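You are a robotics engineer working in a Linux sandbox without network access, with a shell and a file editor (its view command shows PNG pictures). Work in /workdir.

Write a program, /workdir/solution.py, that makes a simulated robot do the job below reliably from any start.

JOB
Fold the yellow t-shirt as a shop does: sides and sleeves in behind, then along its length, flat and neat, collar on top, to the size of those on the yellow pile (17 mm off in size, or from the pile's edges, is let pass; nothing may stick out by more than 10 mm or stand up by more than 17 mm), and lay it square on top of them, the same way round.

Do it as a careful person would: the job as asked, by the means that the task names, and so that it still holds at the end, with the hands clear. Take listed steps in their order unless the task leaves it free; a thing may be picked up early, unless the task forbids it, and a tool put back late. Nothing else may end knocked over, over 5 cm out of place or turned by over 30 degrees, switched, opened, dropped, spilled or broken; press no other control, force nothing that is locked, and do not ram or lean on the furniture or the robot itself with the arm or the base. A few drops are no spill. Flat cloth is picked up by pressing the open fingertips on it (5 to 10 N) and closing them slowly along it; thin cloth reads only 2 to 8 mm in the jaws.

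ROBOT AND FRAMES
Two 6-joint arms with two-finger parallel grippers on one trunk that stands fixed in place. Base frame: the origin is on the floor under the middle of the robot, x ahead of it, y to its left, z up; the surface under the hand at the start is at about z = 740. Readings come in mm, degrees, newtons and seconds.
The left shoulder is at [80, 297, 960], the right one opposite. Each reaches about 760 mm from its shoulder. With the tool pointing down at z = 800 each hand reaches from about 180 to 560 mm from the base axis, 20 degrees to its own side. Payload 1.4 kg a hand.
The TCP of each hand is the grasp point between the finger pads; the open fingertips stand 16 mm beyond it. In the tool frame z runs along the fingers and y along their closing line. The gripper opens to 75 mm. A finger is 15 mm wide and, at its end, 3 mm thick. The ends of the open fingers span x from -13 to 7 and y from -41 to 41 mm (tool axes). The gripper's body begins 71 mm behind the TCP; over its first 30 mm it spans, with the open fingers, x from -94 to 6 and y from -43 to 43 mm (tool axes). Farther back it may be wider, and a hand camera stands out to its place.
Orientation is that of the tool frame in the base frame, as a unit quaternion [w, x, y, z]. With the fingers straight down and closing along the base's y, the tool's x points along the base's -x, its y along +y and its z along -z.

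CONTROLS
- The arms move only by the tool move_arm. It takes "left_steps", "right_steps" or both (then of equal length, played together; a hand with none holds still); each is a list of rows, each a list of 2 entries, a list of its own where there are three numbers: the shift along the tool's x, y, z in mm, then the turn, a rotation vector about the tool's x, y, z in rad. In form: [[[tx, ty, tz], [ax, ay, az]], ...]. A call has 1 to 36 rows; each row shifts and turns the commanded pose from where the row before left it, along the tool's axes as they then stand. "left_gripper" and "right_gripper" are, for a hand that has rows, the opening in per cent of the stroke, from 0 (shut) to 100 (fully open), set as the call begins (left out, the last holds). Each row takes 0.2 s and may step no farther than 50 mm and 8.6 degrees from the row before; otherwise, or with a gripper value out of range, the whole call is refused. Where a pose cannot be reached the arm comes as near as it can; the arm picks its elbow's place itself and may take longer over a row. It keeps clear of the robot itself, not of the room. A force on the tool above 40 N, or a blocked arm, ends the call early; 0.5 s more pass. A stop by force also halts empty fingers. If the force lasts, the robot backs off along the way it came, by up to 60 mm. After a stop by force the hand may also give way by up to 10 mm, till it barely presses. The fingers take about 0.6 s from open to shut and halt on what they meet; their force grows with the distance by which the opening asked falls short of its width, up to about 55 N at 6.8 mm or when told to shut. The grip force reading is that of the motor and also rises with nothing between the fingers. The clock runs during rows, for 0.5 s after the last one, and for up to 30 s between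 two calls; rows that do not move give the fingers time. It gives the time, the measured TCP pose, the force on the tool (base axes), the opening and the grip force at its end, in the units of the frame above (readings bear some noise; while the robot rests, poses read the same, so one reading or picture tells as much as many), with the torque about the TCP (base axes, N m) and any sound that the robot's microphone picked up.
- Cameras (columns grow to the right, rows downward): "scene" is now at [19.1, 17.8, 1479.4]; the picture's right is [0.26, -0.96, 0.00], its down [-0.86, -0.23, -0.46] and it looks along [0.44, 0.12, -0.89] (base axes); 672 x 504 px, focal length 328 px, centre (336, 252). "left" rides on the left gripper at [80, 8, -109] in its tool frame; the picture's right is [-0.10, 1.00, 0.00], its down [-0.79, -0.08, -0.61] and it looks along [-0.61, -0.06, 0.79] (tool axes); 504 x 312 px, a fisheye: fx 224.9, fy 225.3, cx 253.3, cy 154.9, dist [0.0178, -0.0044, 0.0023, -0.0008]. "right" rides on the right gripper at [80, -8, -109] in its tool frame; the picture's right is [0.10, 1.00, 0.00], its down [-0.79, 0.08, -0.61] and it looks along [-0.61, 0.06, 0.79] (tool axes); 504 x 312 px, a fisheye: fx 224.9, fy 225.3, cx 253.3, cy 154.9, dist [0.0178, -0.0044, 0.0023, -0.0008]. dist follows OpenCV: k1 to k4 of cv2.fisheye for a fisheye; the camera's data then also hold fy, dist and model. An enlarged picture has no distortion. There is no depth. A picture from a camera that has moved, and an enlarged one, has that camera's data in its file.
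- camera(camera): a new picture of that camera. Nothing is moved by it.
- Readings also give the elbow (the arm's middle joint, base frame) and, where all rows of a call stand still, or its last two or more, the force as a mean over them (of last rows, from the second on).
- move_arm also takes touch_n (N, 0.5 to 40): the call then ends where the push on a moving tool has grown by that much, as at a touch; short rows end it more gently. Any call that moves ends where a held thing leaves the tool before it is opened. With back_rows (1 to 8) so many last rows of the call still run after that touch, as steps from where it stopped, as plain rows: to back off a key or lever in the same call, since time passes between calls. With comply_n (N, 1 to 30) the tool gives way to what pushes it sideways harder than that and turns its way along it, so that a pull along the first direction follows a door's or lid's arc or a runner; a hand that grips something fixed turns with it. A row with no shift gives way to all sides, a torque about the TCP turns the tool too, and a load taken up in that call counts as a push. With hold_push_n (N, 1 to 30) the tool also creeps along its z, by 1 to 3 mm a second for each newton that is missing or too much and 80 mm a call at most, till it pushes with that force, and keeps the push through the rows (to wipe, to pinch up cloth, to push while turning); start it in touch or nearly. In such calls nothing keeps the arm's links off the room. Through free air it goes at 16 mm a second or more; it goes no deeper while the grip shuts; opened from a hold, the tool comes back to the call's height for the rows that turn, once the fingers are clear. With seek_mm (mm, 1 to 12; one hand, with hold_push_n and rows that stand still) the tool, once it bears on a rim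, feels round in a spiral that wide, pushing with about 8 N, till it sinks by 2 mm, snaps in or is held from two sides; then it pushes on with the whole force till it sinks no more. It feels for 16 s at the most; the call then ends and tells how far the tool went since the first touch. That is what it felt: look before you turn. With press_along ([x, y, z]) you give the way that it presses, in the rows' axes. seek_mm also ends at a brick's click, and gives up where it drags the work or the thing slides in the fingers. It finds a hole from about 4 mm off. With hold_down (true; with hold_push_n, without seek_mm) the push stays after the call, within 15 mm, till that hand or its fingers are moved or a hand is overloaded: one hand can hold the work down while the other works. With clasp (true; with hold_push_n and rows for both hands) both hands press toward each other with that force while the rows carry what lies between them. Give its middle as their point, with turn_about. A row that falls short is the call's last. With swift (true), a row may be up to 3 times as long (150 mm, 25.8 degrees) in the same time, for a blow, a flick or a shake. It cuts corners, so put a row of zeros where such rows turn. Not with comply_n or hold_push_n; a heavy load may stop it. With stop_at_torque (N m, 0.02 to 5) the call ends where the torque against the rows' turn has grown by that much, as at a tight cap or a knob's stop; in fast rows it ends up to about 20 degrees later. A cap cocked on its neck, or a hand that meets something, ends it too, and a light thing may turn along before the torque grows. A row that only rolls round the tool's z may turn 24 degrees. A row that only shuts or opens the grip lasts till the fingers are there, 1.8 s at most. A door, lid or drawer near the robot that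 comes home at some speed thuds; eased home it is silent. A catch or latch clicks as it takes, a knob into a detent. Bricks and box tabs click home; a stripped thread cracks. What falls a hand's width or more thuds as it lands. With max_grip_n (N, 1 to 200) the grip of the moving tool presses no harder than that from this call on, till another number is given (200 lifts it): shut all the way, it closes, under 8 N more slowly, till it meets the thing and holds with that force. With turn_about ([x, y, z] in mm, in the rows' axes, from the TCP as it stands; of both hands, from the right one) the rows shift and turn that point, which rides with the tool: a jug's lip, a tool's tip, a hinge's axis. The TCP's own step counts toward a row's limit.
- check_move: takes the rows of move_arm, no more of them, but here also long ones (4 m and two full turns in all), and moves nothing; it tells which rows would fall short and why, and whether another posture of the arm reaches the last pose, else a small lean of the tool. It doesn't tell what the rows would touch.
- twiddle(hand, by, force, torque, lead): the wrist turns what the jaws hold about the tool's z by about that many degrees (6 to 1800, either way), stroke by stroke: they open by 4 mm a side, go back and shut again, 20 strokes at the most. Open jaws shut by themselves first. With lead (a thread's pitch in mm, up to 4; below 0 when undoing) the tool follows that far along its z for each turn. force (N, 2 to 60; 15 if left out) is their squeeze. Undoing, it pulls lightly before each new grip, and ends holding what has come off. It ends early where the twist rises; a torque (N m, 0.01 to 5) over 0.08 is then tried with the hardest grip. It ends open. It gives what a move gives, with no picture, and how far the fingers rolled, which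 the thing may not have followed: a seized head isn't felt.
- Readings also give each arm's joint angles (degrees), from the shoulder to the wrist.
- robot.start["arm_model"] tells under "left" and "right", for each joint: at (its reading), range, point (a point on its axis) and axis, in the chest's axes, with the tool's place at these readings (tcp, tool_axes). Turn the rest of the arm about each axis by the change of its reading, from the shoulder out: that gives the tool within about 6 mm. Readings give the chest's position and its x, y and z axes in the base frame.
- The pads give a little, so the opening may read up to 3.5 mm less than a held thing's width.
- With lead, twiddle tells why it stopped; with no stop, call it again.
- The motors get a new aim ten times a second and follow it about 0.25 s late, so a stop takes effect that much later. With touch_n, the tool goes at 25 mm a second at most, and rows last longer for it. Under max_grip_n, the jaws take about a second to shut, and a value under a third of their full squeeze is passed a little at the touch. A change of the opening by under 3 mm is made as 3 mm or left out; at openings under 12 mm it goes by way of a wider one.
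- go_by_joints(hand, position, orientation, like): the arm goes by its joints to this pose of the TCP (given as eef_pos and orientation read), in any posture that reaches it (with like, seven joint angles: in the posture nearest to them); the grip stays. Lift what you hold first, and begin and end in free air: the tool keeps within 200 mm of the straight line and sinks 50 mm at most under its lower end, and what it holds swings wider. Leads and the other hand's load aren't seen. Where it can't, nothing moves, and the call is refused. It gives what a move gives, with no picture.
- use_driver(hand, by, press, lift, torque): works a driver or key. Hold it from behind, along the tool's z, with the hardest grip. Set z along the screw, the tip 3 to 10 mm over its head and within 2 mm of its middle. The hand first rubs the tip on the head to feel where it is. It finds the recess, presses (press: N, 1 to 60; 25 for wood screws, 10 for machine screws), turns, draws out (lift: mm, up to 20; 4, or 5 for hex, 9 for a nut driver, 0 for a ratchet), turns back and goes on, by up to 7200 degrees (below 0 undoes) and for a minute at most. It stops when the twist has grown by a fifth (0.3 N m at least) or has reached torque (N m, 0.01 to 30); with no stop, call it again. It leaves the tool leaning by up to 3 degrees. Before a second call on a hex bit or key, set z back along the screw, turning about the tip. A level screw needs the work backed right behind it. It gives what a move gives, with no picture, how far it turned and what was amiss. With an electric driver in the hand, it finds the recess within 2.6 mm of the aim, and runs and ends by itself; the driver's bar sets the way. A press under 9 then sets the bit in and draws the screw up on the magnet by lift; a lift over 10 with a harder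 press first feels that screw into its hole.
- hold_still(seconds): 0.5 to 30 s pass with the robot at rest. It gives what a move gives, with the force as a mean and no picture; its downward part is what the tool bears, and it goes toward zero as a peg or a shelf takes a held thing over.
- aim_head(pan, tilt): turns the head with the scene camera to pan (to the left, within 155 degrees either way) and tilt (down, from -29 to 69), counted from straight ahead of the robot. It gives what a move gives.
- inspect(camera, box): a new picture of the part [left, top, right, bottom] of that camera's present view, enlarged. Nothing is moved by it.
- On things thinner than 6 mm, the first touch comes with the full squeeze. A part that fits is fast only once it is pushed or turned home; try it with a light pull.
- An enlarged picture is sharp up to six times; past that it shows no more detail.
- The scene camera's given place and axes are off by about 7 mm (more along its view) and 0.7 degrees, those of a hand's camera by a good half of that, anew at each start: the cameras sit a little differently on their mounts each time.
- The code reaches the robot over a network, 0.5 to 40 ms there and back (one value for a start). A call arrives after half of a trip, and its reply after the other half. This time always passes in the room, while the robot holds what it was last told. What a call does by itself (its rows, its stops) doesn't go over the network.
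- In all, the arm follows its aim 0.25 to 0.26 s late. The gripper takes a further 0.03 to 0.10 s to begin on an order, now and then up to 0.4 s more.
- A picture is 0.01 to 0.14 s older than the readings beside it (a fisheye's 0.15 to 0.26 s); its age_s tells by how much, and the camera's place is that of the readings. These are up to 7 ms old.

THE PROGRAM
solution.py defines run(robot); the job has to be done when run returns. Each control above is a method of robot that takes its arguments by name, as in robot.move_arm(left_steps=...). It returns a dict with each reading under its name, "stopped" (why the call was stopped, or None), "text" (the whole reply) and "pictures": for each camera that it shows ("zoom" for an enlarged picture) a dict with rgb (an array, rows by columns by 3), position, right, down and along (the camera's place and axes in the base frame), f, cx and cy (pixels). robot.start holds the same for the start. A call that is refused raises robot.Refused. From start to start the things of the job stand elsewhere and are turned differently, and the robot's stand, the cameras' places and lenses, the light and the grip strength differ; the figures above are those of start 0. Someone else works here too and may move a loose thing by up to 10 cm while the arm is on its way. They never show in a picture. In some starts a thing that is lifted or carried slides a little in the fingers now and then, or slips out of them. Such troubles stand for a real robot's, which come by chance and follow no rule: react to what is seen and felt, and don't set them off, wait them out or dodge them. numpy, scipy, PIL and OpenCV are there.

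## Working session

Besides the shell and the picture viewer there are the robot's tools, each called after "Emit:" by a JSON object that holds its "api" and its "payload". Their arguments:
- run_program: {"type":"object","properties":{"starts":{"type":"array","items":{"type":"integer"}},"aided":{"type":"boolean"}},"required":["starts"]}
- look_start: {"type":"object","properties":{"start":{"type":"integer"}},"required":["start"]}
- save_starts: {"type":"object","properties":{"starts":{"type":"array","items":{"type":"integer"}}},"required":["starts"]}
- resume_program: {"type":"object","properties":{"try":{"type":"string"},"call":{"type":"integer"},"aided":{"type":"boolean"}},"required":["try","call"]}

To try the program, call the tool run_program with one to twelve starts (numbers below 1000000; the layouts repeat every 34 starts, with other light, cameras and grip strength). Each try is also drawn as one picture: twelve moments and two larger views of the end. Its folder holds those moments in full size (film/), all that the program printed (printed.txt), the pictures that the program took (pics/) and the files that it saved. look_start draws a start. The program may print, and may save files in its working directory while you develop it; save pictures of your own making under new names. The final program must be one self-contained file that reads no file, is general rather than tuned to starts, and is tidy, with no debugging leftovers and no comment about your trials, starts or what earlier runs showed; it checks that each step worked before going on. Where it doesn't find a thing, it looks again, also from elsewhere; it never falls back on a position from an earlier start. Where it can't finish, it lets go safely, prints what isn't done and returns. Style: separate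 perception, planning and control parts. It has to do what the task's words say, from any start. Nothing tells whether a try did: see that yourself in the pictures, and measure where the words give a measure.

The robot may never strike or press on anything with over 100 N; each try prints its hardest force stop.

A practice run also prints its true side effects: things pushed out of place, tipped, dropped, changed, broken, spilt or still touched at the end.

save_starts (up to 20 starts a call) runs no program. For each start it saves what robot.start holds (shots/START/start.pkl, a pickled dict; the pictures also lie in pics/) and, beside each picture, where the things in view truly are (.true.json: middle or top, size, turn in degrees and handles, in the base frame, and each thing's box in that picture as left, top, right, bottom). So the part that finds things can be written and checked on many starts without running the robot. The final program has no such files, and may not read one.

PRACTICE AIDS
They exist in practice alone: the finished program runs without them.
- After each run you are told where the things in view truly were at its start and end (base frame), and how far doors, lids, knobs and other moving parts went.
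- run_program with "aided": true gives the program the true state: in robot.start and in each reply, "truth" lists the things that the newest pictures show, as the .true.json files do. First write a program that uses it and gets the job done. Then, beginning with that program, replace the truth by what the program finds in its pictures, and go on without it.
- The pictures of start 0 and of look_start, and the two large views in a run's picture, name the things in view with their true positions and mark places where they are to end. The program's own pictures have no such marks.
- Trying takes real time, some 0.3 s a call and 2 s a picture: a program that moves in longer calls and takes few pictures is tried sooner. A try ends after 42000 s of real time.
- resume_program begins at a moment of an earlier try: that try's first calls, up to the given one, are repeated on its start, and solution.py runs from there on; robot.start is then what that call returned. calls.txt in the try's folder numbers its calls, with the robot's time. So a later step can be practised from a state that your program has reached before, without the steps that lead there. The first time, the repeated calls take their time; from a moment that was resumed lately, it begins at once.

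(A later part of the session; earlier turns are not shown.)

```bash
cd /workdir/dev; cat ctl.py; cat kin.py
```

```text
# ---------------------------------------------------------------- control

FRICTION = np.radians([0.33, 1.0, 1.15, 1.85, 1.2, 1.5])     # how far each joint trails its command
STIFFNESS = np.array([80, 80, 80, 10, 10, 10.0])              # N m for each radian that a joint is held back
FINGER_POINT = np.array([5.5, 2.5, 16.0])                     # the finger's point as the hand camera sees it, jaws shut
ROW_MM, ROW_RAD = 48.0, np.radians(8.3)
CALL_ROWS = 13
STROKE = 75.0


class Arm:
    """One arm: what it was told, what it reads, and what the pictures say about its true place."""

    def __init__(self, start, hand):
        self.hand, self.chain = hand, Chain(start, hand)
        # joint offsets (6), base shift (2), camera shift (3) and turn (3) on its mount
        self.errors = np.zeros(14)
        self.doubt = np.diag(np.r_[np.radians([0.9, 1.5, 1.5, 2.2, 1.6, 2.3]), 6, 6, 4, 4, 5, [0.006] * 3] ** 2)
        self.seen_at = None
        self.read(start)
        self.command, self.lead, self.goal = self.pose, np.zeros(6), self.chain.goal(self.q, 0.0)

    def read(self, reply):
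        self.joints = np.radians(np.array(reply[self.hand + "_joint angles"])[Chain.JOINTS])
        self.pose = np.array(reply[self.hand + "_eef_pos"]), quaternion_matrix(reply[self.hand + "_orientation"])
        self.force = np.array(reply[self.hand + "_contact_force"])
        self.opening = reply[self.hand + "_opening"]

    @property
    def q(self):
        """The joints as they truly stand."""
        return self.joints + self.errors[:6]

    @property
    def tip(self):
        return self.chain.tip(self.q)

    def friction(self, q):
        """The friction grows at the shoulder with the reach."""
        reach = np.linalg.norm((self.chain.tip(q) - self.chain.points[0])[:2])
        return FRICTION * np.r_[1, 1 + 0.0027 * max(reach - 200, 0), 1 + 0.0004 * max(reach - 200, 0), 1, 1, 1]

    def bend(self, q, force):
        """How far the command must lie beyond this posture for the fingertips to push with the force."""
        tcp, tool, points, axes = self.chain.forward(q)
        return cross(axes, tcp + tool @ TIP - points) @ force / 1000 / STIFFNESS

    def commands(self, postures, force):
        """Poses to command so that the joints, for all their friction, pass through these true postures."""
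        now, lead, poses, told = self.q, self.lead, [], []
        for q in postures:
            way, band = q - now, self.friction(q)
            moves = np.abs(way) > np.radians(0.13)
            keeps = (lead * way > 0) & (np.abs(lead) > 0.6 * band) & (np.abs(lead) < 1.6 * band) & (len(postures) <= 4)
            lead = np.where(moves & ~keeps, np.sign(way) * band, lead)
            now = np.where(moves, q, now)
            told.append(now - self.errors[:6] + lead + self.bend(now, force))
            poses.append(self.chain.forward(told[-1])[:2])
        return poses, told

    def halted(self):
        """A stop has made the measured pose the commanded one."""
        self.command, self.lead = self.pose, np.zeros(6)
        self.goal = replace(self.chain.goal(self.q, self.goal.heading), slack=self.goal.slack)

    def _camera_at(self, camera, errors):
        """The hand camera's true pose if the arm had these errors."""
        read_tcp, read_tool, _, _ = self.chain.forward(self.joints)
        tcp, tool, _, _ = self.chain.forward(self.joints + errors[:6], np.r_[errors[6:8], 0])
        true = copy.copy(camera)
        true.position = tcp + tool @ (read_tool.T @ (camera.position - read_tcp) + errors[8:11])
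        true.axes = tool @ Rot.from_rotvec(errors[11:]).as_matrix() @ read_tool.T @ camera.axes
        return true

    def true_camera(self, camera):
        return self._camera_at(camera, self.errors)

    def _slopes(self, measure):
        steps = np.diag(np.sqrt(np.diag(self.doubt)) * 0.01)
        here = measure(self.errors)
        return here, np.array([(measure(self.errors + s) - here) / s.sum() for s in steps]).T

    def _accept(self, errors, doubt):
        self.errors, self.doubt = errors, (doubt + doubt.T) / 2
        self.chain.shift, self.chain.offsets = np.r_[errors[6:8], 0], errors[:6]

    def learn_fingers(self, camera):
        """Where the camera sits on its mount, from where it sees the empty fingers' points."""
        for side in (-1, 1):
            point = (FINGER_POINT + (0, self.opening / 2, 0)) * (1, side, 1)

            def pixel(errors):
                tcp, tool, _, _ = self.chain.forward(self.joints + errors[:6], np.r_[errors[6:8], 0])
                return self._camera_at(camera, errors).project(tcp + tool @ point)

            expected, slopes = self._slopes(pixel)
            seen = fingertip_pixel(camera, expected)
            spread = slopes @ self.doubt @ slopes.T + 1.5 ** 2 * np.eye(2)
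            if seen is not None and (seen - expected) @ np.linalg.solve(spread, seen - expected) < 14:
                gain = self.doubt @ slopes.T @ np.linalg.inv(spread)
                self._accept(self.errors + gain @ (seen - expected), self.doubt - gain @ slopes @ self.doubt)

    def learn_touch(self, z, error=1.5):
        """The fingertips rest on something at height z."""
        def height(errors):
            return self.chain.tip(self.joints + errors[:6])[2:]

        expected, slopes = self._slopes(height)
        spread = slopes @ self.doubt @ slopes.T + error ** 2
        gain = self.doubt @ slopes.T / spread
        note(f"  {self.hand} touch: off {expected[0] - z:.1f} sd {np.sqrt(spread[0, 0]):.1f}")
        self._accept(self.errors + gain @ (z - expected), self.doubt - gain @ slopes @ self.doubt)

    def learn_place(self, camera, grid, field, z=CLOTH_Z):
        """Where the arm truly is, from cloth edges that the scene camera has mapped. False if they don't match."""
        if self.seen_at is not None:
            moved = min(np.abs(self.joints - self.seen_at).max() / 0.4, 1.0)
            self.doubt[:6, :6] += np.eye(6) * np.radians(0.08 + 0.25 * moved) ** 2
        self.seen_at = self.joints
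        pivot, true = self.tip, self.true_camera(camera)

        def move(errors):
            other = self._camera_at(camera, errors)
            turn = other.axes @ true.axes.T
            return np.r_[other.position - pivot - turn @ (true.position - pivot), Rot.from_matrix(turn).as_rotvec()]

        _, slopes = self._slopes(move)
        prior = slopes @ self.doubt @ slopes.T
        change, posterior, share, count = register(true, grid, field, prior, pivot, z)
        surprise = change @ np.linalg.solve(prior, change)
        note(f"  {self.hand} sees: change {change[:3].round(1)} {np.degrees(change[3:]).round(1)} share {share:.2f} n {count} surprise {surprise:.0f}")
        if share < 0.45 or count < 80 or surprise > 70:
            return False
        gain = self.doubt @ slopes.T @ np.linalg.inv(prior)
        self._accept(self.errors + gain @ change, self.doubt - gain @ (prior - posterior) @ gain.T)
        return True


class Motion:
    """Moves both arms together along planned postures."""

    def __init__(self, robot):
        self.robot = robot
        self.arms = {hand: Arm(robot.start, hand) for hand in HANDS}
        self.chains = {hand: arm.chain for hand, arm in self.arms.items()}
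        self.stopped, self.fell_short = None, False

    def _read(self, reply):
        for arm in self.arms.values():
            arm.read(reply)
        self.reply = reply

    def _call(self, rows, opening=None, **options):
        for hand in rows:
            options[hand + "_steps"] = rows[hand]
            if opening is not None:
                options[hand + "_gripper"] = 100 * opening / STROKE
        self._read(self.robot.move_arm(**options))
        self.stopped = self.reply["stopped"]
        if self.stopped:
            note(f"  STOP {self.stopped}")
            for arm in self.arms.values():
                arm.halted()

    def _find_command(self, hands):
        """After a row fell short the commanded pose is unknown; a stop at the slightest push makes it the measured one."""
        for way in (1, -1, 1):
            self._call({hand: [[(self.arms[hand].pose[1].T @ UP * way * 6).tolist(), [0, 0, 0]]] * 3 for hand in hands},
                       touch_n=0.5)
            if self.stopped:
                return
        for hand in hands:
            self.arms[hand].halted()

    def follow(self, postures, opening=None, rest=0, forces=None):
        """Play lists of true postures, one a row; opening is in mm. Gives the reason if it ended early."""
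        count = max(len(way) for way in postures.values()) + rest
        forces = forces or {hand: np.zeros(3) for hand in postures}
        plans = {hand: self.arms[hand].commands(list(way) + [way[-1]] * (count - len(way)), forces[hand])
                 for hand, way in postures.items()}
        rows, last = [], {hand: self.arms[hand].command for hand in plans}
        for i in range(count):
            steps = {hand: (poses[i][0] - last[hand][0], Rot.from_matrix(last[hand][1].T @ poses[i][1]).as_rotvec())
                     for hand, (poses, _) in plans.items()}
            parts = int(max(max(np.linalg.norm(s) / ROW_MM, np.linalg.norm(t) / ROW_RAD) for s, t in steps.values())) + 1
            for _ in range(parts):
                row = {}
                for hand, (shift, turn) in steps.items():
                    place, tool = last[hand]
                    last[hand] = place + shift / parts, tool @ Rot.from_rotvec(turn / parts).as_matrix()
                    row[hand] = [(tool.T @ shift / parts).tolist(), (turn / parts).tolist()], last[hand], plans[hand][1][i]
                rows.append(row)
        calls = -(-len(rows) // CALL_ROWS)
        for i in range(calls):
            chunk = rows[i * len(rows) // calls:(i + 1) * len(rows) // calls]
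            self._call({hand: [row[hand][0] for row in chunk] for hand in plans}, opening)
            reason = self.stopped or next((text for key, text in self.reply.items() if "hand out of reach" in key), None)
            self.fell_short = bool(reason and not self.stopped)
            if reason:
                if self.fell_short:
                    note(f"  SHORT {[k[:5] for k in self.reply if 'out of reach' in k]} {reason}")
                    self._find_command(plans)
                return reason
            for hand in plans:
                arm = self.arms[hand]
                _, arm.command, told = chunk[-1][hand]
                band = 1.6 * arm.friction(arm.q)
                arm.lead = np.clip(told - arm.joints - arm.bend(arm.q, forces[hand]), -band, band)
        return None

    def postures(self):
        return {hand: arm.q for hand, arm in self.arms.items()}

    def glide(self, route, step=25.0, opening=None, rest=0, forces=None):
        """Move the fingertips through a list of {hand: goal}, in straight lines of `step` mm a row."""
        rows, starts = [], {hand: self.arms[hand].goal for hand in route[0]}
        for ends in route:
            length = max(max(np.linalg.norm(ends[h].tip - starts[h].tip) / step,
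                             np.abs(np.subtract(astuple(ends[h])[1:4], astuple(starts[h])[1:4])).max() / 6) for h in ends)
            count = max(1, int(np.ceil(length - 0.05)))
            rows += [{h: starts[h].toward(ends[h], i / count) for h in ends} for i in range(1, count + 1)]
            starts = ends
        for caution in range(3):
            postures, now, worst = {hand: [] for hand in starts}, self.postures(), (0,)
            for chain in self.chains.values():
                chain.caution = caution
            for row in rows:
                now, miss, gap = solve_both(self.chains, row, now, steady=True)
                for hand in row:
                    postures[hand].append(now[hand])
                if miss > worst[0]: worst = (miss, gap, " ".join(f"{h[0]} {row[h].tip.round()} q {np.degrees(now[h]).round()}" for h in row))
            if worst[0] > 15: note("  hard goal miss %.0f gap %.0f %s" % worst)
            for hand, goal in starts.items():
                self.arms[hand].goal = goal
            reason = self.follow(postures, opening, rest, forces)
            if not (reason and self.fell_short):
                break
            rows = rows[np.argmin([sum(np.linalg.norm(g.tip - self.arms[h].tip) for h, g in row.items()) for row in rows]):]
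        for chain in self.chains.values():
            chain.caution = 0
        return reason

    def clearance(self, postures):
        """The least gap between the two arms in these postures."""
        return ball_gaps(*(arm.chain.balls(postures.get(hand, arm.q)) for hand, arm in self.arms.items())).min()

    def travel(self, goals, opening=None):
        """Swing to the goals together, or one arm after the other where that keeps them farther apart."""
        ends, _, _ = solve_both(self.chains, goals, {h: q for h, q in self.postures().items() if h not in goals})

        def gap(order):
            at, least = {}, 40.0
            for hands in order:
                for share in np.linspace(0.1, 1, 10):
                    at.update({h: self.arms[h].q + share * (ends[h] - self.arms[h].q) for h in hands})
                    least = min(least, self.clearance(at))
            return least - 5 * len(order)

        order = max([[tuple(goals)]] + ([[("left",), ("right",)], [("right",), ("left",)]] if len(goals) > 1 else []), key=gap)
        if gap(order) < 25: note(f"  travel {order} gap {gap(order):.0f}")
        for hands in order:
            reason = self.swing({hand: ends[hand] for hand in hands}, opening)
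            if reason:
                return reason
            for hand in hands:
                self.arms[hand].goal = goals[hand]
        return None

    def swing(self, ends, opening=None, clear=850.0):
        """Go by the joints to these postures, with the empty fingertips kept high on the way."""
        count = 2
        for hand, end in ends.items():
            arm = self.arms[hand]
            poses = [arm.chain.forward(q)[:2] for q in np.linspace(arm.q, end, 9)]
            count = max(count, *(8 * max(np.linalg.norm(b[0] - a[0]) / 40, Rot.from_matrix(a[1].T @ b[1]).magnitude() / 0.125)
                                 for a, b in zip(poses, poses[1:])))
        count, postures = int(np.ceil(count)), {}
        for hand, end in ends.items():
            arm, way = self.arms[hand], []
            heights = arm.tip[2], arm.chain.tip(end)[2]
            for i, q in enumerate(np.linspace(arm.q, end, count + 1)[1:-1], 1):
                goal = arm.chain.goal(q, 0.0)
                height = min(clear, heights[0] + 25 * i, heights[1] + 25 * (count - i))
                way.append(arm.chain.solve(goal.but(UP * max(height - goal.tip[2], 0), slack=0.3), q)[0])
            postures[hand] = way + [end]
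        return self.follow(postures, opening)

    def bear(self, loads):
        """Press straight down with so many newtons, from where the fingertips rest."""
        for hand, load in loads.items():
            arm = self.arms[hand]
            band = arm.friction(arm.q)
            arm.lead = np.clip(arm.bend(arm.q, -UP * load), -band / 2, band / 2)
        return self.follow({hand: [self.arms[hand].q] for hand in loads}, forces={hand: -UP * load for hand, load in loads.items()})

    def grip(self, hands, opening, **options):
        """Set the jaws and leave the arms as they are."""
        self._call({hand: [[[0, 0, 0], [0, 0, 0]]] for hand in hands}, opening, **options)
        return self.stopped

# ---------------------------------------------------------------- kinematics

HANDS = ("left", "right")
OTHER = {"left": "right", "right": "left"}
UP = np.array([0.0, 0.0, 1.0])
TIP = np.array([-2.0, 0.0, 16.0])          # middle of the fingers' ends, tool axes
TIP_HALF_WIDTH = 8.0
PLATE = np.array([[-120.0, -415.0, 820.0], [163.0, 415.0, 882.0]])      # the slab that carries the arms
JOINT_LIMITS = np.radians([[-130, 130], [-60, 105], [34, 152], [-81, 81], [12, 168], [-112, 112]])
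# Balls (link, x, y, z, radius) that hold an arm: upper arm, forearm, wrist and hand, each in its own axes.
ARM_BALLS = np.array([[0, 0, 0, 0, 50], [0, 65, 0, 2, 44], [0, 132, 0, 0, 50], [0, 201, 0, 0, 48], [0, 280, 0, 2, 60],
                      [1, 61, 0, 26, 46], [1, 31, 0, 58, 85], [1, 115, 0, 10, 40], [1, 162, 0, 0, 30],
                      [1, 211, 0, 18, 42], [1, 250, 0, -22, 39], [2, 14, 0, -2, 49], [2, 96, 0, 24, 35],
                      [3, 85, 0, -118, 18], [3, 40, 0, -115, 10], [3, -85, 53, -64, 15], [3, -85, -53, -64, 15],
                      [3, -46, 0, -159, 32], [3, -44, 0, -100, 35], [3, -15, 45, -48, 15], [3, -15, -45, -48, 15],
                      [3, -3, 30, 0, 10], [3, -3, -30, 0, 10]])
ARM_GAP = 38.0
PLATE_GAP = 18.0
JOINT_STEP = 0.25
# Balls (x, y, z, radius; tool axes) round the camera, the gripper's body and the wrist.
HAND_BALLS = np.array([[80, 0, -109, 27], [40, 0, -115, 12], [-88, 37, -80, 10], [-88, -37, -80, 10],
                       [0, 37, -80, 10], [0, -37, -80, 10], [-44, 0, -140, 45], [-44, 0, -205, 52]], float)


def turn_matrix(axis, angle):
    return cv2.Rodrigues(np.asarray(axis, float) * angle)[0]


def quaternion_matrix(q):
    return Rot.from_quat([q[1], q[2], q[3], q[0]]).as_matrix()


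def cross(a, b):
    return a[..., [1, 2, 0]] * b[..., [2, 0, 1]] - a[..., [2, 0, 1]] * b[..., [1, 2, 0]]


def ball_gaps(a, b):
    return np.linalg.norm(a[:, None] - b[None], axis=2) - ARM_BALLS[:, 4, None] - ARM_BALLS[:, 4]


@dataclass
class Goal:
    """Where the fingertips are to be, and how the hand should stand (degrees).

    The jaws close across the heading. Lean points the fingers along the heading, tilt points them to its left.
    Slack 0 holds tilt and heading fast, slack 1 lets them yield to the reach; the lean always yields.
    """
    tip: np.ndarray
    heading: float
    lean: float = 0.0
    tilt: float = 0.0
    slack: float = 0.0
    floor: float = TABLE_Z

    def toward(self, other, share):
        return Goal(*(a + (b - a) * share for a, b in zip(astuple(self), astuple(other))))

    def but(self, shift=(0, 0, 0), **changes):
        return replace(self, tip=self.tip + np.asarray(shift, float), **changes)


class Chain:
    """One arm's joints and links."""

    JOINTS = [0, 1, 3, 4, 5, 6]

    def __init__(self, start, hand):
        model = start["arm_model"][hand]
        chest_axes, chest = np.array(start["chest axes"]), np.array(start["chest position"])
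        self.zero = np.radians(np.array(model["at"])[self.JOINTS])
        self.points = np.array(model["point"])[self.JOINTS] @ chest_axes + chest
        axes = np.array(model["axis"])[self.JOINTS] @ chest_axes
        self.axes = axes / np.linalg.norm(axes, axis=1, keepdims=True)
        self.tcp = np.array(start[hand + "_eef_pos"], float)
        self.tool = quaternion_matrix(start[hand + "_orientation"])
        self.shift, self.offsets = np.zeros(3), np.zeros(6)
        self.side = 1 if hand == "left" else -1
        self.caution = 0            # raised to keep farther from the joints' ends and from the other arm

    def forward(self, q, shift=0.0):
        """TCP, tool axes, and a point on and the axis of each joint."""
        turn, place, points, axes = np.eye(3), np.zeros(3) + shift, [], []
        for axis, point, angle in zip(self.axes, self.points, q - self.zero):
            points.append(turn @ point + place)
            axes.append(turn @ axis)
            turn = turn @ turn_matrix(axis, angle)
            place = points[-1] - turn @ point
        return turn @ self.tcp + place, turn @ self.tool, np.array(points), np.array(axes)

    def tip(self, q):
        tcp, tool, _, _ = self.forward(q, self.shift)
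        return tcp + tool @ TIP - UP * TIP_HALF_WIDTH * abs(tool[2, 0])

    def goal(self, q, near_heading):
        """The goal that this posture fulfils."""
        tool = self.forward(q)[1]
        heading = np.degrees(np.arctan2(-tool[0, 1], tool[1, 1]))
        heading = near_heading + (heading - near_heading + 180) % 360 - 180
        return Goal(self.tip(q), heading, np.degrees(np.arctan2(-tool[2, 0], -tool[2, 2])),
                    np.degrees(np.arcsin(tool[2, 1])))

    def balls(self, q):
        """Centres of the ARM_BALLS, as the robot itself reckons them."""
        tcp, tool, points, axes = self.forward(q - self.offsets)
        along = np.diff(points[1:5], axis=0)
        along /= np.linalg.norm(along, axis=1, keepdims=True)
        frames = np.r_[np.stack([along, np.tile(axes[1], (3, 1)), cross(along, axes[1])], -1), [tool]]
        link = ARM_BALLS[:, 0]
        return np.r_[points[1:4], [tcp]][link] + np.einsum("kij,kj->ki", frames[link], ARM_BALLS[:, 1:4])

    def _errors(self, q, goal, other, before):
        """Weighted misses of the goal, of the joint limits and of the clearances, and their slopes."""
        tcp, tool, points, axes = self.forward(q, self.shift)
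        ahead, left = np.r_[direction(goal.heading), 0], np.r_[direction(goal.heading + 90), 0]
        end = tcp + tool @ TIP
        misses = [(end - UP * TIP_HALF_WIDTH * abs(tool[2, 0]) - goal.tip) / 0.3]
        slopes = [cross(axes, end - points).T / 0.3]
        tilt, lean = np.radians(goal.tilt), np.radians(goal.lean)
        upright = UP * np.cos(tilt) - left * np.sin(tilt)
        beside = ahead * np.cos(lean) + upright * np.sin(lean)
        for axis, normal, give in ((tool[:, 1], upright, 0.7 + 14 * goal.slack), (tool[:, 1], ahead, 3 + 12 * goal.slack),
                                   (tool[:, 2], beside, 15)):
            misses.append([axis @ normal / np.radians(give)])
            slopes.append([cross(axes, axis) @ normal / np.radians(give)])
        beyond = q - self.offsets - np.clip(q - self.offsets, *(JOINT_LIMITS + self.caution * np.radians([3, -3])).T)
        if before is not None:
            beyond += q - np.clip(q, before - JOINT_STEP, before + JOINT_STEP)
        misses.append(beyond / 0.005)
        slopes.append(np.diag(beyond != 0) / 0.005)
        centres = tcp + HAND_BALLS[:, :3] @ tool.T
        for centre, room in zip(centres, centres[:, 2] - goal.floor - HAND_BALLS[:, 3] - 10):
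            if room < 0:
                misses.append([room])
                slopes.append([cross(axes, centre - points) @ UP])
        own = self.balls(q) if other is not None or end[0] < 360 else None
        if own is not None:
            off_plate = own - np.clip(own, *PLATE)
            off_plate[~off_plate.any(1)] = (1e-3, 0, 0)
            rooms = np.linalg.norm(off_plate, axis=1) - ARM_BALLS[:, 4] - PLATE_GAP - 8 * self.caution
            for i in np.nonzero((rooms < 0) & (ARM_BALLS[:, 0] == 3))[0]:
                misses.append([rooms[i]])
                slopes.append([cross(axes, own[i] - points) @ off_plate[i] / np.linalg.norm(off_plate[i])])
        if other is not None:
            gaps = ball_gaps(own, other) - 12 * self.caution
            for i in np.nonzero(gaps.min(1) < ARM_GAP)[0]:
                way = own[i] - other[gaps[i].argmin()]
                moving = np.arange(6) < (2, 3, 4, 6)[ARM_BALLS[i, 0]]
                misses.append([(gaps[i].min() - ARM_GAP) / 2])
                slopes.append([cross(axes, own[i] - points) @ way / np.linalg.norm(way) * moving / 2])
        return np.concatenate(misses), np.vstack(slopes)

    def guess(self, goal):
        """A rough posture for the goal."""
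        base = self.points[0]
        toward = bearing(goal.tip - base)
        roll = (goal.heading - toward + 180) % 360 - 180
        return np.radians([toward * np.sign(self.axes[0, 2]), 35, 95, 40, 90, np.clip(roll, -105, 105) * self.side])

    def solve(self, goal, q=None, other=None, before=None):
        """The posture that best meets the goal, and its miss (under 10 is good).

        It keeps clear of the other arm's balls, and within one row's step of the posture before.
        """
        q = self.guess(goal) if q is None else q
        misses, slopes = self._errors(q, goal, other, before)
        damping = 2.0
        for _ in range(60):
            step = -np.linalg.solve(slopes.T @ slopes + damping * np.eye(6), slopes.T @ misses)
            step *= min(1.0, 0.15 / (np.abs(step).max() + 1e-12))
            q = q + step
            misses, slopes = self._errors(q, goal, other, before)
            if np.abs(step).max() < 3e-4:
                break
            damping *= 1.18
        return q, float(misses @ misses)


def solve_both(chains, goals, postures, steady=False):
    """Postures for the hands that have goals, clear of each other; the worst miss; and the gap between the arms."""
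    before, postures, misses = postures if steady else {}, dict(postures), {}
    for hand, goal in goals.items():
        postures[hand], misses[hand] = chains[hand].solve(goal, postures.get(hand), None, before.get(hand))
    for _ in range(4):
        balls = {hand: chains[hand].balls(postures[hand]) for hand in HANDS}
        gap = ball_gaps(*balls.values()).min()
        if gap - 12 * chains["left"].caution > ARM_GAP - 4:
            break
        for hand, goal in goals.items():
            free = postures[hand]
            best, misses[hand] = chains[hand].solve(goal, free, balls[OTHER[hand]], before.get(hand))
            postures[hand] = best if len(goals) == 1 or _ > 0 or hand != next(iter(goals)) else (best + free) / 2
            balls[hand] = chains[hand].balls(postures[hand])
    return postures, max(misses.values()), float(ball_gaps(*balls.values()).min())
```

```bash
cd /workdir/dev; cat per.py; cat per2.py; cat per3.py
```

```text
# ---------------------------------------------------------------- perception

TABLE_Z = 740.0
CLOTH_Z = 742.0


class Camera:
    """A picture with its lens and its pose in the base frame."""

    def __init__(self, picture):
        self.rgb = picture["rgb"]
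        self.position = np.array(picture["position"], float)
        axes = np.array([picture["right"], picture["down"], picture["along"]], float).T
        self.axes = Rot.from_matrix(axes).as_matrix()
        self.focal = np.array([picture["f"], picture.get("fy", picture["f"])], float)
        self.centre = np.array([picture["cx"], picture["cy"]], float) - 0.5
        self.dist = np.array(picture["dist"]) if picture.get("model") == "fisheye" else None

    def moved(self, change, pivot=None):
        """The camera shifted by change[:3] (mm) and turned by change[3:] (rad) about the pivot."""
        other = copy.copy(self)
        turn = Rot.from_rotvec(change[3:]).as_matrix()
        pivot = self.position if pivot is None else pivot
        other.position = pivot + turn @ (self.position - pivot) + change[:3]
        other.axes = turn @ self.axes
        return other

    def _bend(self, angle):
        return 1 + sum(k * angle ** (2 * i + 2) for i, k in enumerate(self.dist))

    def project(self, points):
        local = (np.asarray(points, float) - self.position) @ self.axes
        if self.dist is None:
            return self.centre + self.focal * local[..., :2] / local[..., 2:]
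        radius = np.linalg.norm(local[..., :2], axis=-1, keepdims=True) + 1e-9
        angle = np.arctan2(radius, local[..., 2:])
        return self.centre + self.focal * local[..., :2] / radius * angle * self._bend(angle)

    def local_rays(self, pixels):
        flat = (np.asarray(pixels, float) - self.centre) / self.focal
        if self.dist is None:
            rays = np.concatenate([flat, np.ones_like(flat[..., :1])], -1)
            return rays / np.linalg.norm(rays, axis=-1, keepdims=True)
        radius = np.linalg.norm(flat, axis=-1, keepdims=True) + 1e-9
        angle = radius
        for _ in range(5):
            angle = radius / self._bend(angle)
        return np.concatenate([flat / radius * np.sin(angle), np.cos(angle)], -1)

    def hit(self, local_rays, z):
        """Where rays meet the level plane at height z."""
        rays = local_rays @ self.axes.T
        return self.position[:2] + rays[..., :2] * (z - self.position[2]) / np.minimum(rays[..., 2:], -0.02)


def yellowness(rgb):
    """Green against blue with the tone curve undone, so that sun and shade read alike."""
    level = cv2.GaussianBlur(rgb.astype(np.float32), (0, 0), 0.8)
    light = np.log((level + 6) / (268 - level))
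    return light[..., 1] - light[..., 2]


class Grid:
    """A view from above: rows run against x, columns against y."""

    def __init__(self, x_range=(60, 960), y_range=(-760, 700), cell=1.5):
        self.x1, self.y1, self.cell = x_range[1], y_range[1], cell
        self.xy = np.stack(np.meshgrid(np.arange(x_range[1], x_range[0], -cell),
                                       np.arange(y_range[1], y_range[0], -cell), indexing="ij"), -1)

    def index(self, xy):
        """(column, row) of base-frame points."""
        xy = np.asarray(xy, float)
        return np.stack([self.y1 - xy[..., 1], self.x1 - xy[..., 0]], -1) / self.cell

    def point(self, index):
        index = np.asarray(index, float) * self.cell
        return np.stack([self.x1 - index[..., 1], self.y1 - index[..., 0]], -1)

    def render(self, camera, image, z):
        pixels = camera.project(np.dstack([self.xy, np.full(self.xy.shape[:2], z)])).astype(np.float32)
        return cv2.remap(image, pixels[..., 0], pixels[..., 1], cv2.INTER_LINEAR)

    def fill(self, polygon):
        mask = np.zeros(self.xy.shape[:2], np.uint8)
        cv2.fillPoly(mask, [np.round(self.index(polygon) * 16).astype(np.int32)], 1, shift=4)
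        return mask

    def sample(self, image, xy):
        at = self.index(xy)
        return ndimage.map_coordinates(image, [at[..., 1], at[..., 0]], order=1, mode="nearest")

    def distance(self, mask):
        """Signed distance (mm) to the edge of the mask, below zero inside."""
        mask = mask.astype(np.uint8)
        outside = cv2.distanceTransform(1 - mask, cv2.DIST_L2, cv2.DIST_MASK_PRECISE)
        inside = cv2.distanceTransform(mask, cv2.DIST_L2, cv2.DIST_MASK_PRECISE)
        return cv2.GaussianBlur((outside - inside + mask - 0.5) * self.cell, (0, 0), 1.0)


def direction(degrees):
    return np.array([np.cos(np.radians(degrees)), np.sin(np.radians(degrees))])


def bearing(way):
    return float(np.degrees(np.arctan2(way[1], way[0])))


class Frame:
    """A place on the table: u runs from hem to collar, v to the left of that."""

    def __init__(self, origin, angle):
        self.origin, self.angle = np.array(origin, float), float(angle)
        self.u, self.v = direction(angle), direction(angle + 90)

    def at(self, u, v):
        return self.origin + np.multiply.outer(u, self.u) + np.multiply.outer(v, self.v)

    def local(self, xy):
        return (np.asarray(xy) - self.origin) @ np.array([self.u, self.v]).T


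# Half the outline of the flat shirt, (u, v) in mm from the middle of the hem.
HALF_OUTLINE = np.array([(0, 164.5), (259, 165), (261, 169), (251, 195), (252, 204), (330, 256), (339, 255),
                         (363, 216), (388, 170), (406, 127), (430, 65), (442, 53), (433, 42), (428, 22), (427, 0)])
OUTLINE = np.vstack([HALF_OUTLINE, HALF_OUTLINE[-2::-1] * (1, -1)])


def cloth_level(yellow, where):
    """The yellowness half way between the table's and the cloth's."""
    values = yellow[where]
    level = 0.8
    for _ in range(3):
        if (values > level).sum() < 50 or (values < level).sum() < 50:
            break
        level = (np.median(values[values > level]) + np.median(values[values < level])) / 2
    return float(np.clip(level, 0.55, 1.15))


def edge_rays(camera):
    """Rays (camera axes) to the places where cloth meets table, leaving out the dark robot."""
    yellow = yellowness(camera.rgb)
    bright = cv2.GaussianBlur(camera.rgb.max(2).astype(np.float32), (0, 0), 0.8)
    level = cloth_level(yellow, bright > 70)
    cloth = yellow > level
    if not (cloth & (bright > 70)).any():
        return np.zeros((0, 3))
    dark = bright < 0.5 * np.percentile(bright[cloth & (bright > 70)], 25)
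    usable = ~ndimage.binary_dilation(dark, iterations=4)
    pixels = []
    for axis, (a, b) in enumerate(((np.s_[:, :-1], np.s_[:, 1:]), (np.s_[:-1], np.s_[1:]))):
        rows, columns = np.nonzero((cloth[a] != cloth[b]) & usable[a])
        found = np.c_[columns, rows].astype(float)
        first, second = yellow[a][rows, columns], yellow[b][rows, columns]
        found[:, axis] += (level - first) / (second - first)
        pixels.append(found)
    return camera.local_rays(np.vstack(pixels))


def register(camera, grid, field, prior, pivot=None, z=CLOTH_Z):
    """Move the camera till the cloth edges that it sees lie on those of the distance field.

    Returns the move, its covariance, and the share and number of edge points that then agree.
    """
    rays = edge_rays(camera)
    rays = rays[(rays @ camera.axes.T)[:, 2] < -0.15]
    rays = rays[np.abs(grid.sample(field, camera.hit(rays, z))) < 80]
    rays = rays[::max(1, len(rays) // 500)]
    change = np.zeros(6)
    if len(rays) < 30:
        return change, prior, 0.0, 0
    steps = np.diag([0.3] * 3 + [0.001] * 3)
    belief = np.linalg.inv(prior)
    for width in (40, 30, 20, 14, 10, 7, 5, 4, 3, 2.5, 2, 2, 2):
        gap = grid.sample(field, camera.moved(change, pivot).hit(rays, z))
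        slope = np.array([(grid.sample(field, camera.moved(change + s, pivot).hit(rays, z)) - gap) / s.sum()
                          for s in steps]).T
        noise = np.maximum(np.linalg.norm(slope[:, 3:], axis=1) / camera.focal[0], 1.0)
        weight = 1 / (1 + (gap / noise / width) ** 2) ** 2 / noise ** 2 / (4 * width ** 2)
        normal = slope.T @ (weight[:, None] * slope) + belief
        change -= np.linalg.solve(normal, slope.T @ (weight * gap) + belief @ change)
    agree = np.abs(gap) < 2.5 * noise
    return change, np.linalg.inv(normal), float(agree.mean()), int(agree.sum())


def fingertip_pixel(camera, expected):
    """The point of the dark finger near the expected pixel, or None where it doesn't stand out."""
    column, row = np.round(expected).astype(int)
    left, top = column - 24, row - 24
    window = cv2.GaussianBlur(camera.rgb.max(2).astype(np.float32), (0, 0), 0.7)[top:top + 60, left:left + 49]
    finger, ground = np.percentile(window[-15:], 10), np.percentile(window[:8], 10)
    if ground < 1.7 * finger + 10:
        return None
    labels, count = ndimage.label(window < (finger + ground) / 2)
    if not labels[-1].any():
        return None
    rows, columns = np.nonzero(labels == np.bincount(labels[-1])[1:].argmax() + 1)
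    point = rows <= rows.min() + 2
    if rows.min() < 3 or point.sum() > 24:
        return None
    return np.array([columns[point].mean() + left, rows.min() + top])


class View:
    """What the scene camera shows of the table, seen from above."""

    def __init__(self, cameras, z=CLOTH_Z):
        self.grid, self.cameras = Grid(), cameras
        self.cloth = self.mask(z)

    def image(self, make, z):
        """One top view from all pictures; later, closer ones lie over earlier ones."""
        merged = None
        for camera in self.cameras:
            layer = self.grid.render(camera, make(camera.rgb), z)
            seen = self.grid.render(camera, np.ones(camera.rgb.shape[:2], np.float32), z) > 0.999
            if merged is None:
                merged = layer
            merged[seen] = layer[seen]
        return merged

    def mask(self, z):
        """Yellow cloth, as if all of it lay at height z."""
        yellow = self.image(yellowness, z)
        colour = cv2.GaussianBlur(self.image(lambda rgb: rgb.astype(np.float32), z), (0, 0), 2)
        lit = colour.max(2) > 45
        mask = (yellow > cloth_level(yellow, lit)) & lit & (colour[..., 1] > 0.56 * colour[..., 0])
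        return ndimage.binary_fill_holes(ndimage.binary_opening(mask, iterations=2))

    def blob(self, near, z=None):
        """The patch of cloth that covers most of the given polygon, or None."""
        labels, _ = ndimage.label(self.cloth if z is None else self.mask(z))
        counts = np.bincount(labels[self.grid.fill(near) > 0], minlength=2)[1:]
        return labels == counts.argmax() + 1 if counts.max() > 500 else None

    def contour(self, mask):
        contours, _ = cv2.findContours(mask.astype(np.uint8), cv2.RETR_EXTERNAL, cv2.CHAIN_APPROX_NONE)
        return self.grid.point(max(contours, key=len)[:, 0])


def find_flat_shirt(view):
    """The frame of the spread-out shirt and the share of its outline that is seen, by template search."""
    grid, step = view.grid, 4
    coarse = cv2.resize(view.cloth.astype(np.float32), None, fx=1 / step, fy=1 / step, interpolation=cv2.INTER_AREA)
    size = 60
    coarse = cv2.copyMakeBorder(coarse, size, size, size, size, cv2.BORDER_CONSTANT) - 0.5
    best = (-np.inf,)
    for angle in range(-180, 180, 4):
        shape = Frame((0, 0), angle).at(OUTLINE[:, 0] - 220, OUTLINE[:, 1])
        body = np.zeros((2 * size + 1, 2 * size + 1), np.uint8)
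        cv2.fillPoly(body, [np.round(size - shape[:, ::-1] / (grid.cell * step)).astype(np.int32)], 1)
        rim = cv2.dilate(body, np.ones((7, 7), np.uint8)) - body
        _, score, _, place = cv2.minMaxLoc(cv2.matchTemplate(coarse, body - rim.astype(np.float32), cv2.TM_CCORR))
        best = max(best, (score, angle, place))
    _, angle, place = best
    middle = grid.point((np.array(place) + 0.5) * step)
    return fit_outline(view, Frame(middle - 220 * direction(angle), angle), OUTLINE)


def fit_outline(view, frame, outline, mask=None):
    """Shift and turn the frame till the outline lies on the cloth's edge; also gives the share that does."""
    field = view.grid.distance(view.cloth if mask is None else mask)
    points = along_outline(outline, 5)

    def gaps(x):
        return view.grid.sample(field, Frame(x[:2], x[2]).at(*points.T))

    x = np.r_[frame.origin, frame.angle]
    for width in (12, 4):
        x = least_squares(gaps, x, loss="cauchy", f_scale=width, x_scale=[1, 1, 0.2], diff_step=None).x
    return Frame(x[:2], x[2]), float((np.abs(gaps(x)) < 8).mean())


def patch(view, mask, frame, u_range=(-60, 520), v_range=(-300, 300)):
    """The mask resampled in the frame's own axes, a millimetre a cell, with the u and v of its rows and columns."""
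    u, v = np.arange(*u_range, dtype=float), np.arange(*v_range, dtype=float)
    return view.grid.sample(mask.astype(np.float32), frame.at(*np.meshgrid(u, v, indexing="ij"))) > 0.5, u, v


def side_edge(view, mask, frame, side, u_range):
    """u and v along the cloth's left (side 1) or right (side -1) edge."""
    cells, u, v = patch(view, mask, frame, u_range)
    rows = cells.any(1)
    return u[rows], side * np.where(cells[rows], side * v, -np.inf).max(1)


def end_edge(view, mask, frame, end, v_range):
    """v and u along the cloth's collar-side (end 1) or hem-side (end -1) edge."""
    cells, u, v = patch(view, mask, frame, v_range=v_range)
    columns = cells.any(0)
    return v[columns], end * np.where(cells[:, columns].T, end * u, -np.inf).max(1)


def line_fit(x, y):
    """Slope and offset of a line through the points, little swayed by bumps."""
    fit = np.polyfit(x, y, 1)
    for _ in range(5):
        fit = np.polyfit(x, y, 1, w=1 / np.hypot(1, (y - np.polyval(fit, x)) / 3))
    return fit


def square_up(view, mask, frame, length):
    """The frame moved onto a folded piece: u along its side edges, the origin in the middle of its near end."""
    for _ in range(2):
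        left, right = (line_fit(*side_edge(view, mask, frame, side, (20, length - 45))) for side in (1, -1))
        slope, offset = (left + right) / 2
        frame = Frame(frame.at(0, offset), frame.angle + np.degrees(np.arctan(slope)))
        frame = Frame(frame.at(np.median(end_edge(view, mask, frame, -1, (-70, 70))[1]), 0), frame.angle)
    return frame


def along_outline(outline, spacing):
    return np.vstack([np.linspace(a, b, max(1, int(np.linalg.norm(b - a) / spacing)), endpoint=False)
                      for a, b in zip(outline, np.roll(outline, -1, 0))])


def outward_normals(ring, reach):
    tangent = np.roll(ring, -reach, 0) - np.roll(ring, reach, 0)
    area = (ring[:, 0] * np.roll(ring[:, 1], -1) - ring[:, 1] * np.roll(ring[:, 0], -1)).sum()
    return np.sign(area) * tangent[:, ::-1] * (1, -1) / (np.linalg.norm(tangent, axis=1, keepdims=True) + 1e-9)


class Shape:
    """An outline bent smoothly onto the cloth's edge: tells where each point of the pattern has got to."""

    KNOTS = np.array([(u, v) for u in (0, 110, 220, 330, 440) for v in (-260, -130, 0, 130, 260)], float)
    FREEDOM = np.r_[40, 25, 25, [9] * len(KNOTS)]

    def __init__(self, edge, frame, outline):
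        self.start, self.weights = frame, np.zeros((len(self.FREEDOM), 2))
        points, edge = along_outline(outline, 5), frame.local(edge)
        edge_normals, basis = outward_normals(edge, 4)[::3], self._basis(points)
        edge = edge[::3]
        for width in (30, 30, 20, 20, 14, 10, 10, 7, 7, 5, 5, 4, 4):
            bent = points + basis @ self.weights
            normals = outward_normals(bent, 1)
            ours, theirs = np.c_[bent, width * normals], np.c_[edge, width * edge_normals]
            i = np.r_[np.arange(len(bent)), cKDTree(ours).query(theirs)[1]]
            j = np.r_[cKDTree(theirs).query(ours)[1], np.arange(len(edge))]
            gaps = np.linalg.norm(edge[j] - bent[i], axis=1)
            trust = 1 / (1 + (gaps / width) ** 2) / width
            ways = np.vstack([normals[i], 0.15 * normals[i, ::-1] * (1, -1)]) * np.tile(trust, 2)[:, None]
            rows = (np.tile(basis[i], (2, 1))[:, :, None] * ways[:, None]).reshape(len(ways), -1)
            wanted = (np.tile(edge[j] - points[i], (2, 1)) * ways).sum(1)
            self.weights = np.linalg.solve(rows.T @ rows + 4 * np.eye(rows.shape[1]), rows.T @ wanted).reshape(-1, 2)
        self.share = float((gaps < 8).mean())
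        self.strain = float(np.abs(self.weights[1:]).max())
        middle = self.at(np.array([0.0, 430.0]), np.zeros(2))
        self.frame = Frame(middle[0], frame.angle + bearing(np.diff(frame.local(middle), axis=0)[0]))

    def _basis(self, points):
        bumps = np.exp(-((points[..., None, :] - self.KNOTS) ** 2).sum(-1) / (2 * 110 ** 2))
        return np.concatenate([np.ones_like(points[..., :1]), (points - (220, 0)) / 200, bumps], -1) * self.FREEDOM

    def at(self, u, v):
        points = np.stack([u, v], -1).astype(float)
        return self.start.at(*(points + self._basis(points) @ self.weights).T)

PILE_LENGTH, PILE_WIDTH, PILE_Z = 229.0, 189.0, 773.0
# Half the outline of a folded shirt, (u, v) in mm from the middle of its fold.
HALF_FOLDED = np.array([(0, 0), (1, 50), (9, 85), (25, 91), (200, 91), (204, 88), (213, 62), (221, 50), (214, 38), (210, 0)])
FOLDED = np.vstack([HALF_FOLDED, HALF_FOLDED[-2:0:-1] * (1, -1)])


def centred(middle, angle, length):
    return Frame(np.asarray(middle, float) - length / 2 * direction(angle), angle)


def match_outline(grid, evidence, outline, angles):
    """The frame in which the outline holds most of the evidence and has least of it around."""
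    step, size, middle = 4, 60, outline[:, 0].max() / 2
    coarse = cv2.resize(evidence.astype(np.float32), None, fx=1 / step, fy=1 / step, interpolation=cv2.INTER_AREA)
    coarse = cv2.copyMakeBorder(coarse, size, size, size, size, cv2.BORDER_CONSTANT, value=-0.5)
    best = (-np.inf,)
    for angle in angles:
        shape = Frame((0, 0), angle).at(outline[:, 0] - middle, outline[:, 1])
        body = np.zeros((2 * size + 1, 2 * size + 1), np.uint8)
        cv2.fillPoly(body, [np.round(size - shape[:, ::-1] / (grid.cell * step)).astype(np.int32)], 1)
        rim = cv2.dilate(body, np.ones((7, 7), np.uint8)) - body
        _, score, _, place = cv2.minMaxLoc(cv2.matchTemplate(coarse, body - rim.astype(np.float32), cv2.TM_CCORR))
        best = max(best, (score, angle, place))
    _, angle, place = best
    return centred(grid.point((np.array(place) + 0.5) * step), angle, 2 * middle)


def seen_at(camera, xy, z, plane):
    """Where points at height z appear in a top view that is drawn for the height of the plane."""
    foot, height = camera.position[:2], camera.position[2]
    return foot + (xy - foot) * (height - plane) / (height - z)


def find_pile(view, shirt):
    """The frame of the pile's top shirt and the share of its outline that is seen; the shirt's polygon is left out."""
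    grid, camera, top = view.grid, view.cameras[-1], PILE_Z - 5
    mask = view.mask(top)
    unknown = cv2.dilate(grid.fill(seen_at(camera, shirt, CLOTH_Z, top)), np.ones((9, 9), np.uint8)) > 0
    unknown |= grid.fill(seen_at(camera, PLATE_TOP, PLATE[1, 2], top)) > 0
    frame = match_outline(grid, np.where(unknown, -0.1, mask - 0.5), FOLDED, range(-90, 90, 4))
    field, points = grid.distance(mask & ~unknown), along_outline(FOLDED, 4)
    facing = ((camera.position[:2] - frame.at(*points.T)) * (outward_normals(points, 3) @ [frame.u, frame.v])).sum(1) > 0
    clear = grid.sample(grid.distance(unknown), frame.at(*points.T)) > 20

    def gaps(x):
        edge = Frame(x[:2], x[2]).at(*points.T)
        edge[facing] = seen_at(camera, edge[facing], TABLE_Z + 4, top)
        return (grid.sample(field, edge) * np.where(facing, 0.3, 1.0))[clear]

    x = np.r_[frame.origin, frame.angle]
    for width in (12, 3):
        x = least_squares(gaps, x, loss="cauchy", f_scale=width, x_scale=[1, 1, 0.4]).x
    return Frame(x[:2], x[2]), float((np.abs(gaps(x)) < 6).mean())


PLATE_TOP = np.array([(-120, -415), (163, -415), (163, 415), (-120, 415)], float)


def sample_picture(camera, image, frame, u, v, z):
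    """The image as seen from above on the level plane at z: rows along u, columns along v."""
    xy = frame.at(*np.meshgrid(u, v, indexing="ij"))
    pixels = camera.project(np.dstack([xy, np.broadcast_to(z, xy.shape[:2])])).astype(np.float32)
    return cv2.remap(image, pixels[..., 0], pixels[..., 1], cv2.INTER_LINEAR)


def ink(rgb):
    """1 on the print, which is darker and less red than the cloth round it; 0 on cloth, table and robot."""
    level = cv2.GaussianBlur(rgb.astype(np.float32), (0, 0), 1.0)
    light = np.log((level + 6) / (268 - level))
    red, yellow = light[..., 0] - light[..., 1], light[..., 1] - light[..., 2]
    cloth = (yellow > 0.8) & (level[..., 0] > 60)
    if not cloth.any():
        return np.zeros_like(red)
    pale = np.clip((np.median(red[cloth]) - red - 0.15) / 0.3, 0, 1)
    coloured = np.clip((yellow - 0.2 * np.median(yellow[cloth])) / 0.1, 0, 1)
    return pale * coloured * (light[..., 1] < np.percentile(light[..., 1][cloth], 80))


class Print:
    """The print on the folded shirt, by which the shirt is followed where its edges don't stand out."""

    U, V, CELL = (6, 170), (-57, 58), 1.5

    def __init__(self, camera, frame, z):
        self.template = self._patch(camera, ink(camera.rgb), frame, z, 0)

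    def _patch(self, camera, image, frame, z, margin):
        u, v = (np.arange(a - margin, b + margin, self.CELL) for a, b in (self.U, self.V))
        return cv2.GaussianBlur(sample_picture(camera, image, frame, u, v, z), (0, 0), 1.2)

    def find(self, camera, guess, z, reach=45, turn=24):
        """The shirt's frame and how well the print matches there (1 at best)."""
        image, found = ink(camera.rgb), []
        for angle in guess.angle + np.arange(-turn, turn + 1, 1.5):
            frame = centred(guess.at(100, 0), angle, 200)
            scores = cv2.matchTemplate(self._patch(camera, image, frame, z, reach), self.template, cv2.TM_CCOEFF_NORMED)
            _, score, _, (column, row) = cv2.minMaxLoc(np.nan_to_num(scores))
            found.append((score, angle, *frame.at(100 + row * self.CELL - reach, column * self.CELL - reach)))
        found = np.array(found)
        _, angle, x, y = np.average(found, 0, np.exp((found[:, 0] - found[:, 0].max()) / 0.015))
        return centred((x, y), angle, 200), float(found[:, 0].max())


def follow_edges(view, mask, model, guess, reach=45, turn=21):
    """The frame in which most of the model's outline (u, v and outward normal) lies on edges between cloth and table."""
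    grid = view.grid
    bright = cv2.GaussianBlur(view.image(lambda rgb: rgb.max(2).astype(np.float32), CLOTH_Z), (0, 0), 1.0)
    dark = ndimage.binary_dilation(bright < 0.5 * np.percentile(bright[mask], 25), iterations=3) & ~mask
    field = grid.distance(mask)
    points, normals = model[:, :2], model[:, 2:]
    pivot = points.mean(0)

    def place(x):
        frame = Frame((0, 0), guess.angle + x[2])
        return Frame(guess.at(*(pivot + x[:2])) - frame.at(*pivot), frame.angle)

    def gaps(x):
        frame = place(x)
        hidden = grid.sample(dark.astype(np.float32), frame.at(*(points + 5 * normals).T)) > 0.5
        return np.where(hidden, 4.0, grid.sample(field, frame.at(*points.T)))

    starts = [(du, dv, da) for du in (-0.6 * reach, 0, 0.6 * reach) for dv in (-0.6 * reach, 0, 0.6 * reach)
              for da in (-0.5 * turn, 0.5 * turn)]
    fits = [least_squares(gaps, x, loss="cauchy", f_scale=6, x_scale=[1, 1, 0.6], max_nfev=15) for x in
            sorted(starts, key=lambda x: np.minimum(np.abs(gaps(np.array(x))), 25).sum())[:3]]
    x = least_squares(gaps, min(fits, key=lambda fit: fit.cost).x, loss="cauchy", f_scale=2.5, x_scale=[1, 1, 0.6], max_nfev=15).x
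    return place(x), float((np.abs(gaps(x)) < 3.5).mean())
```

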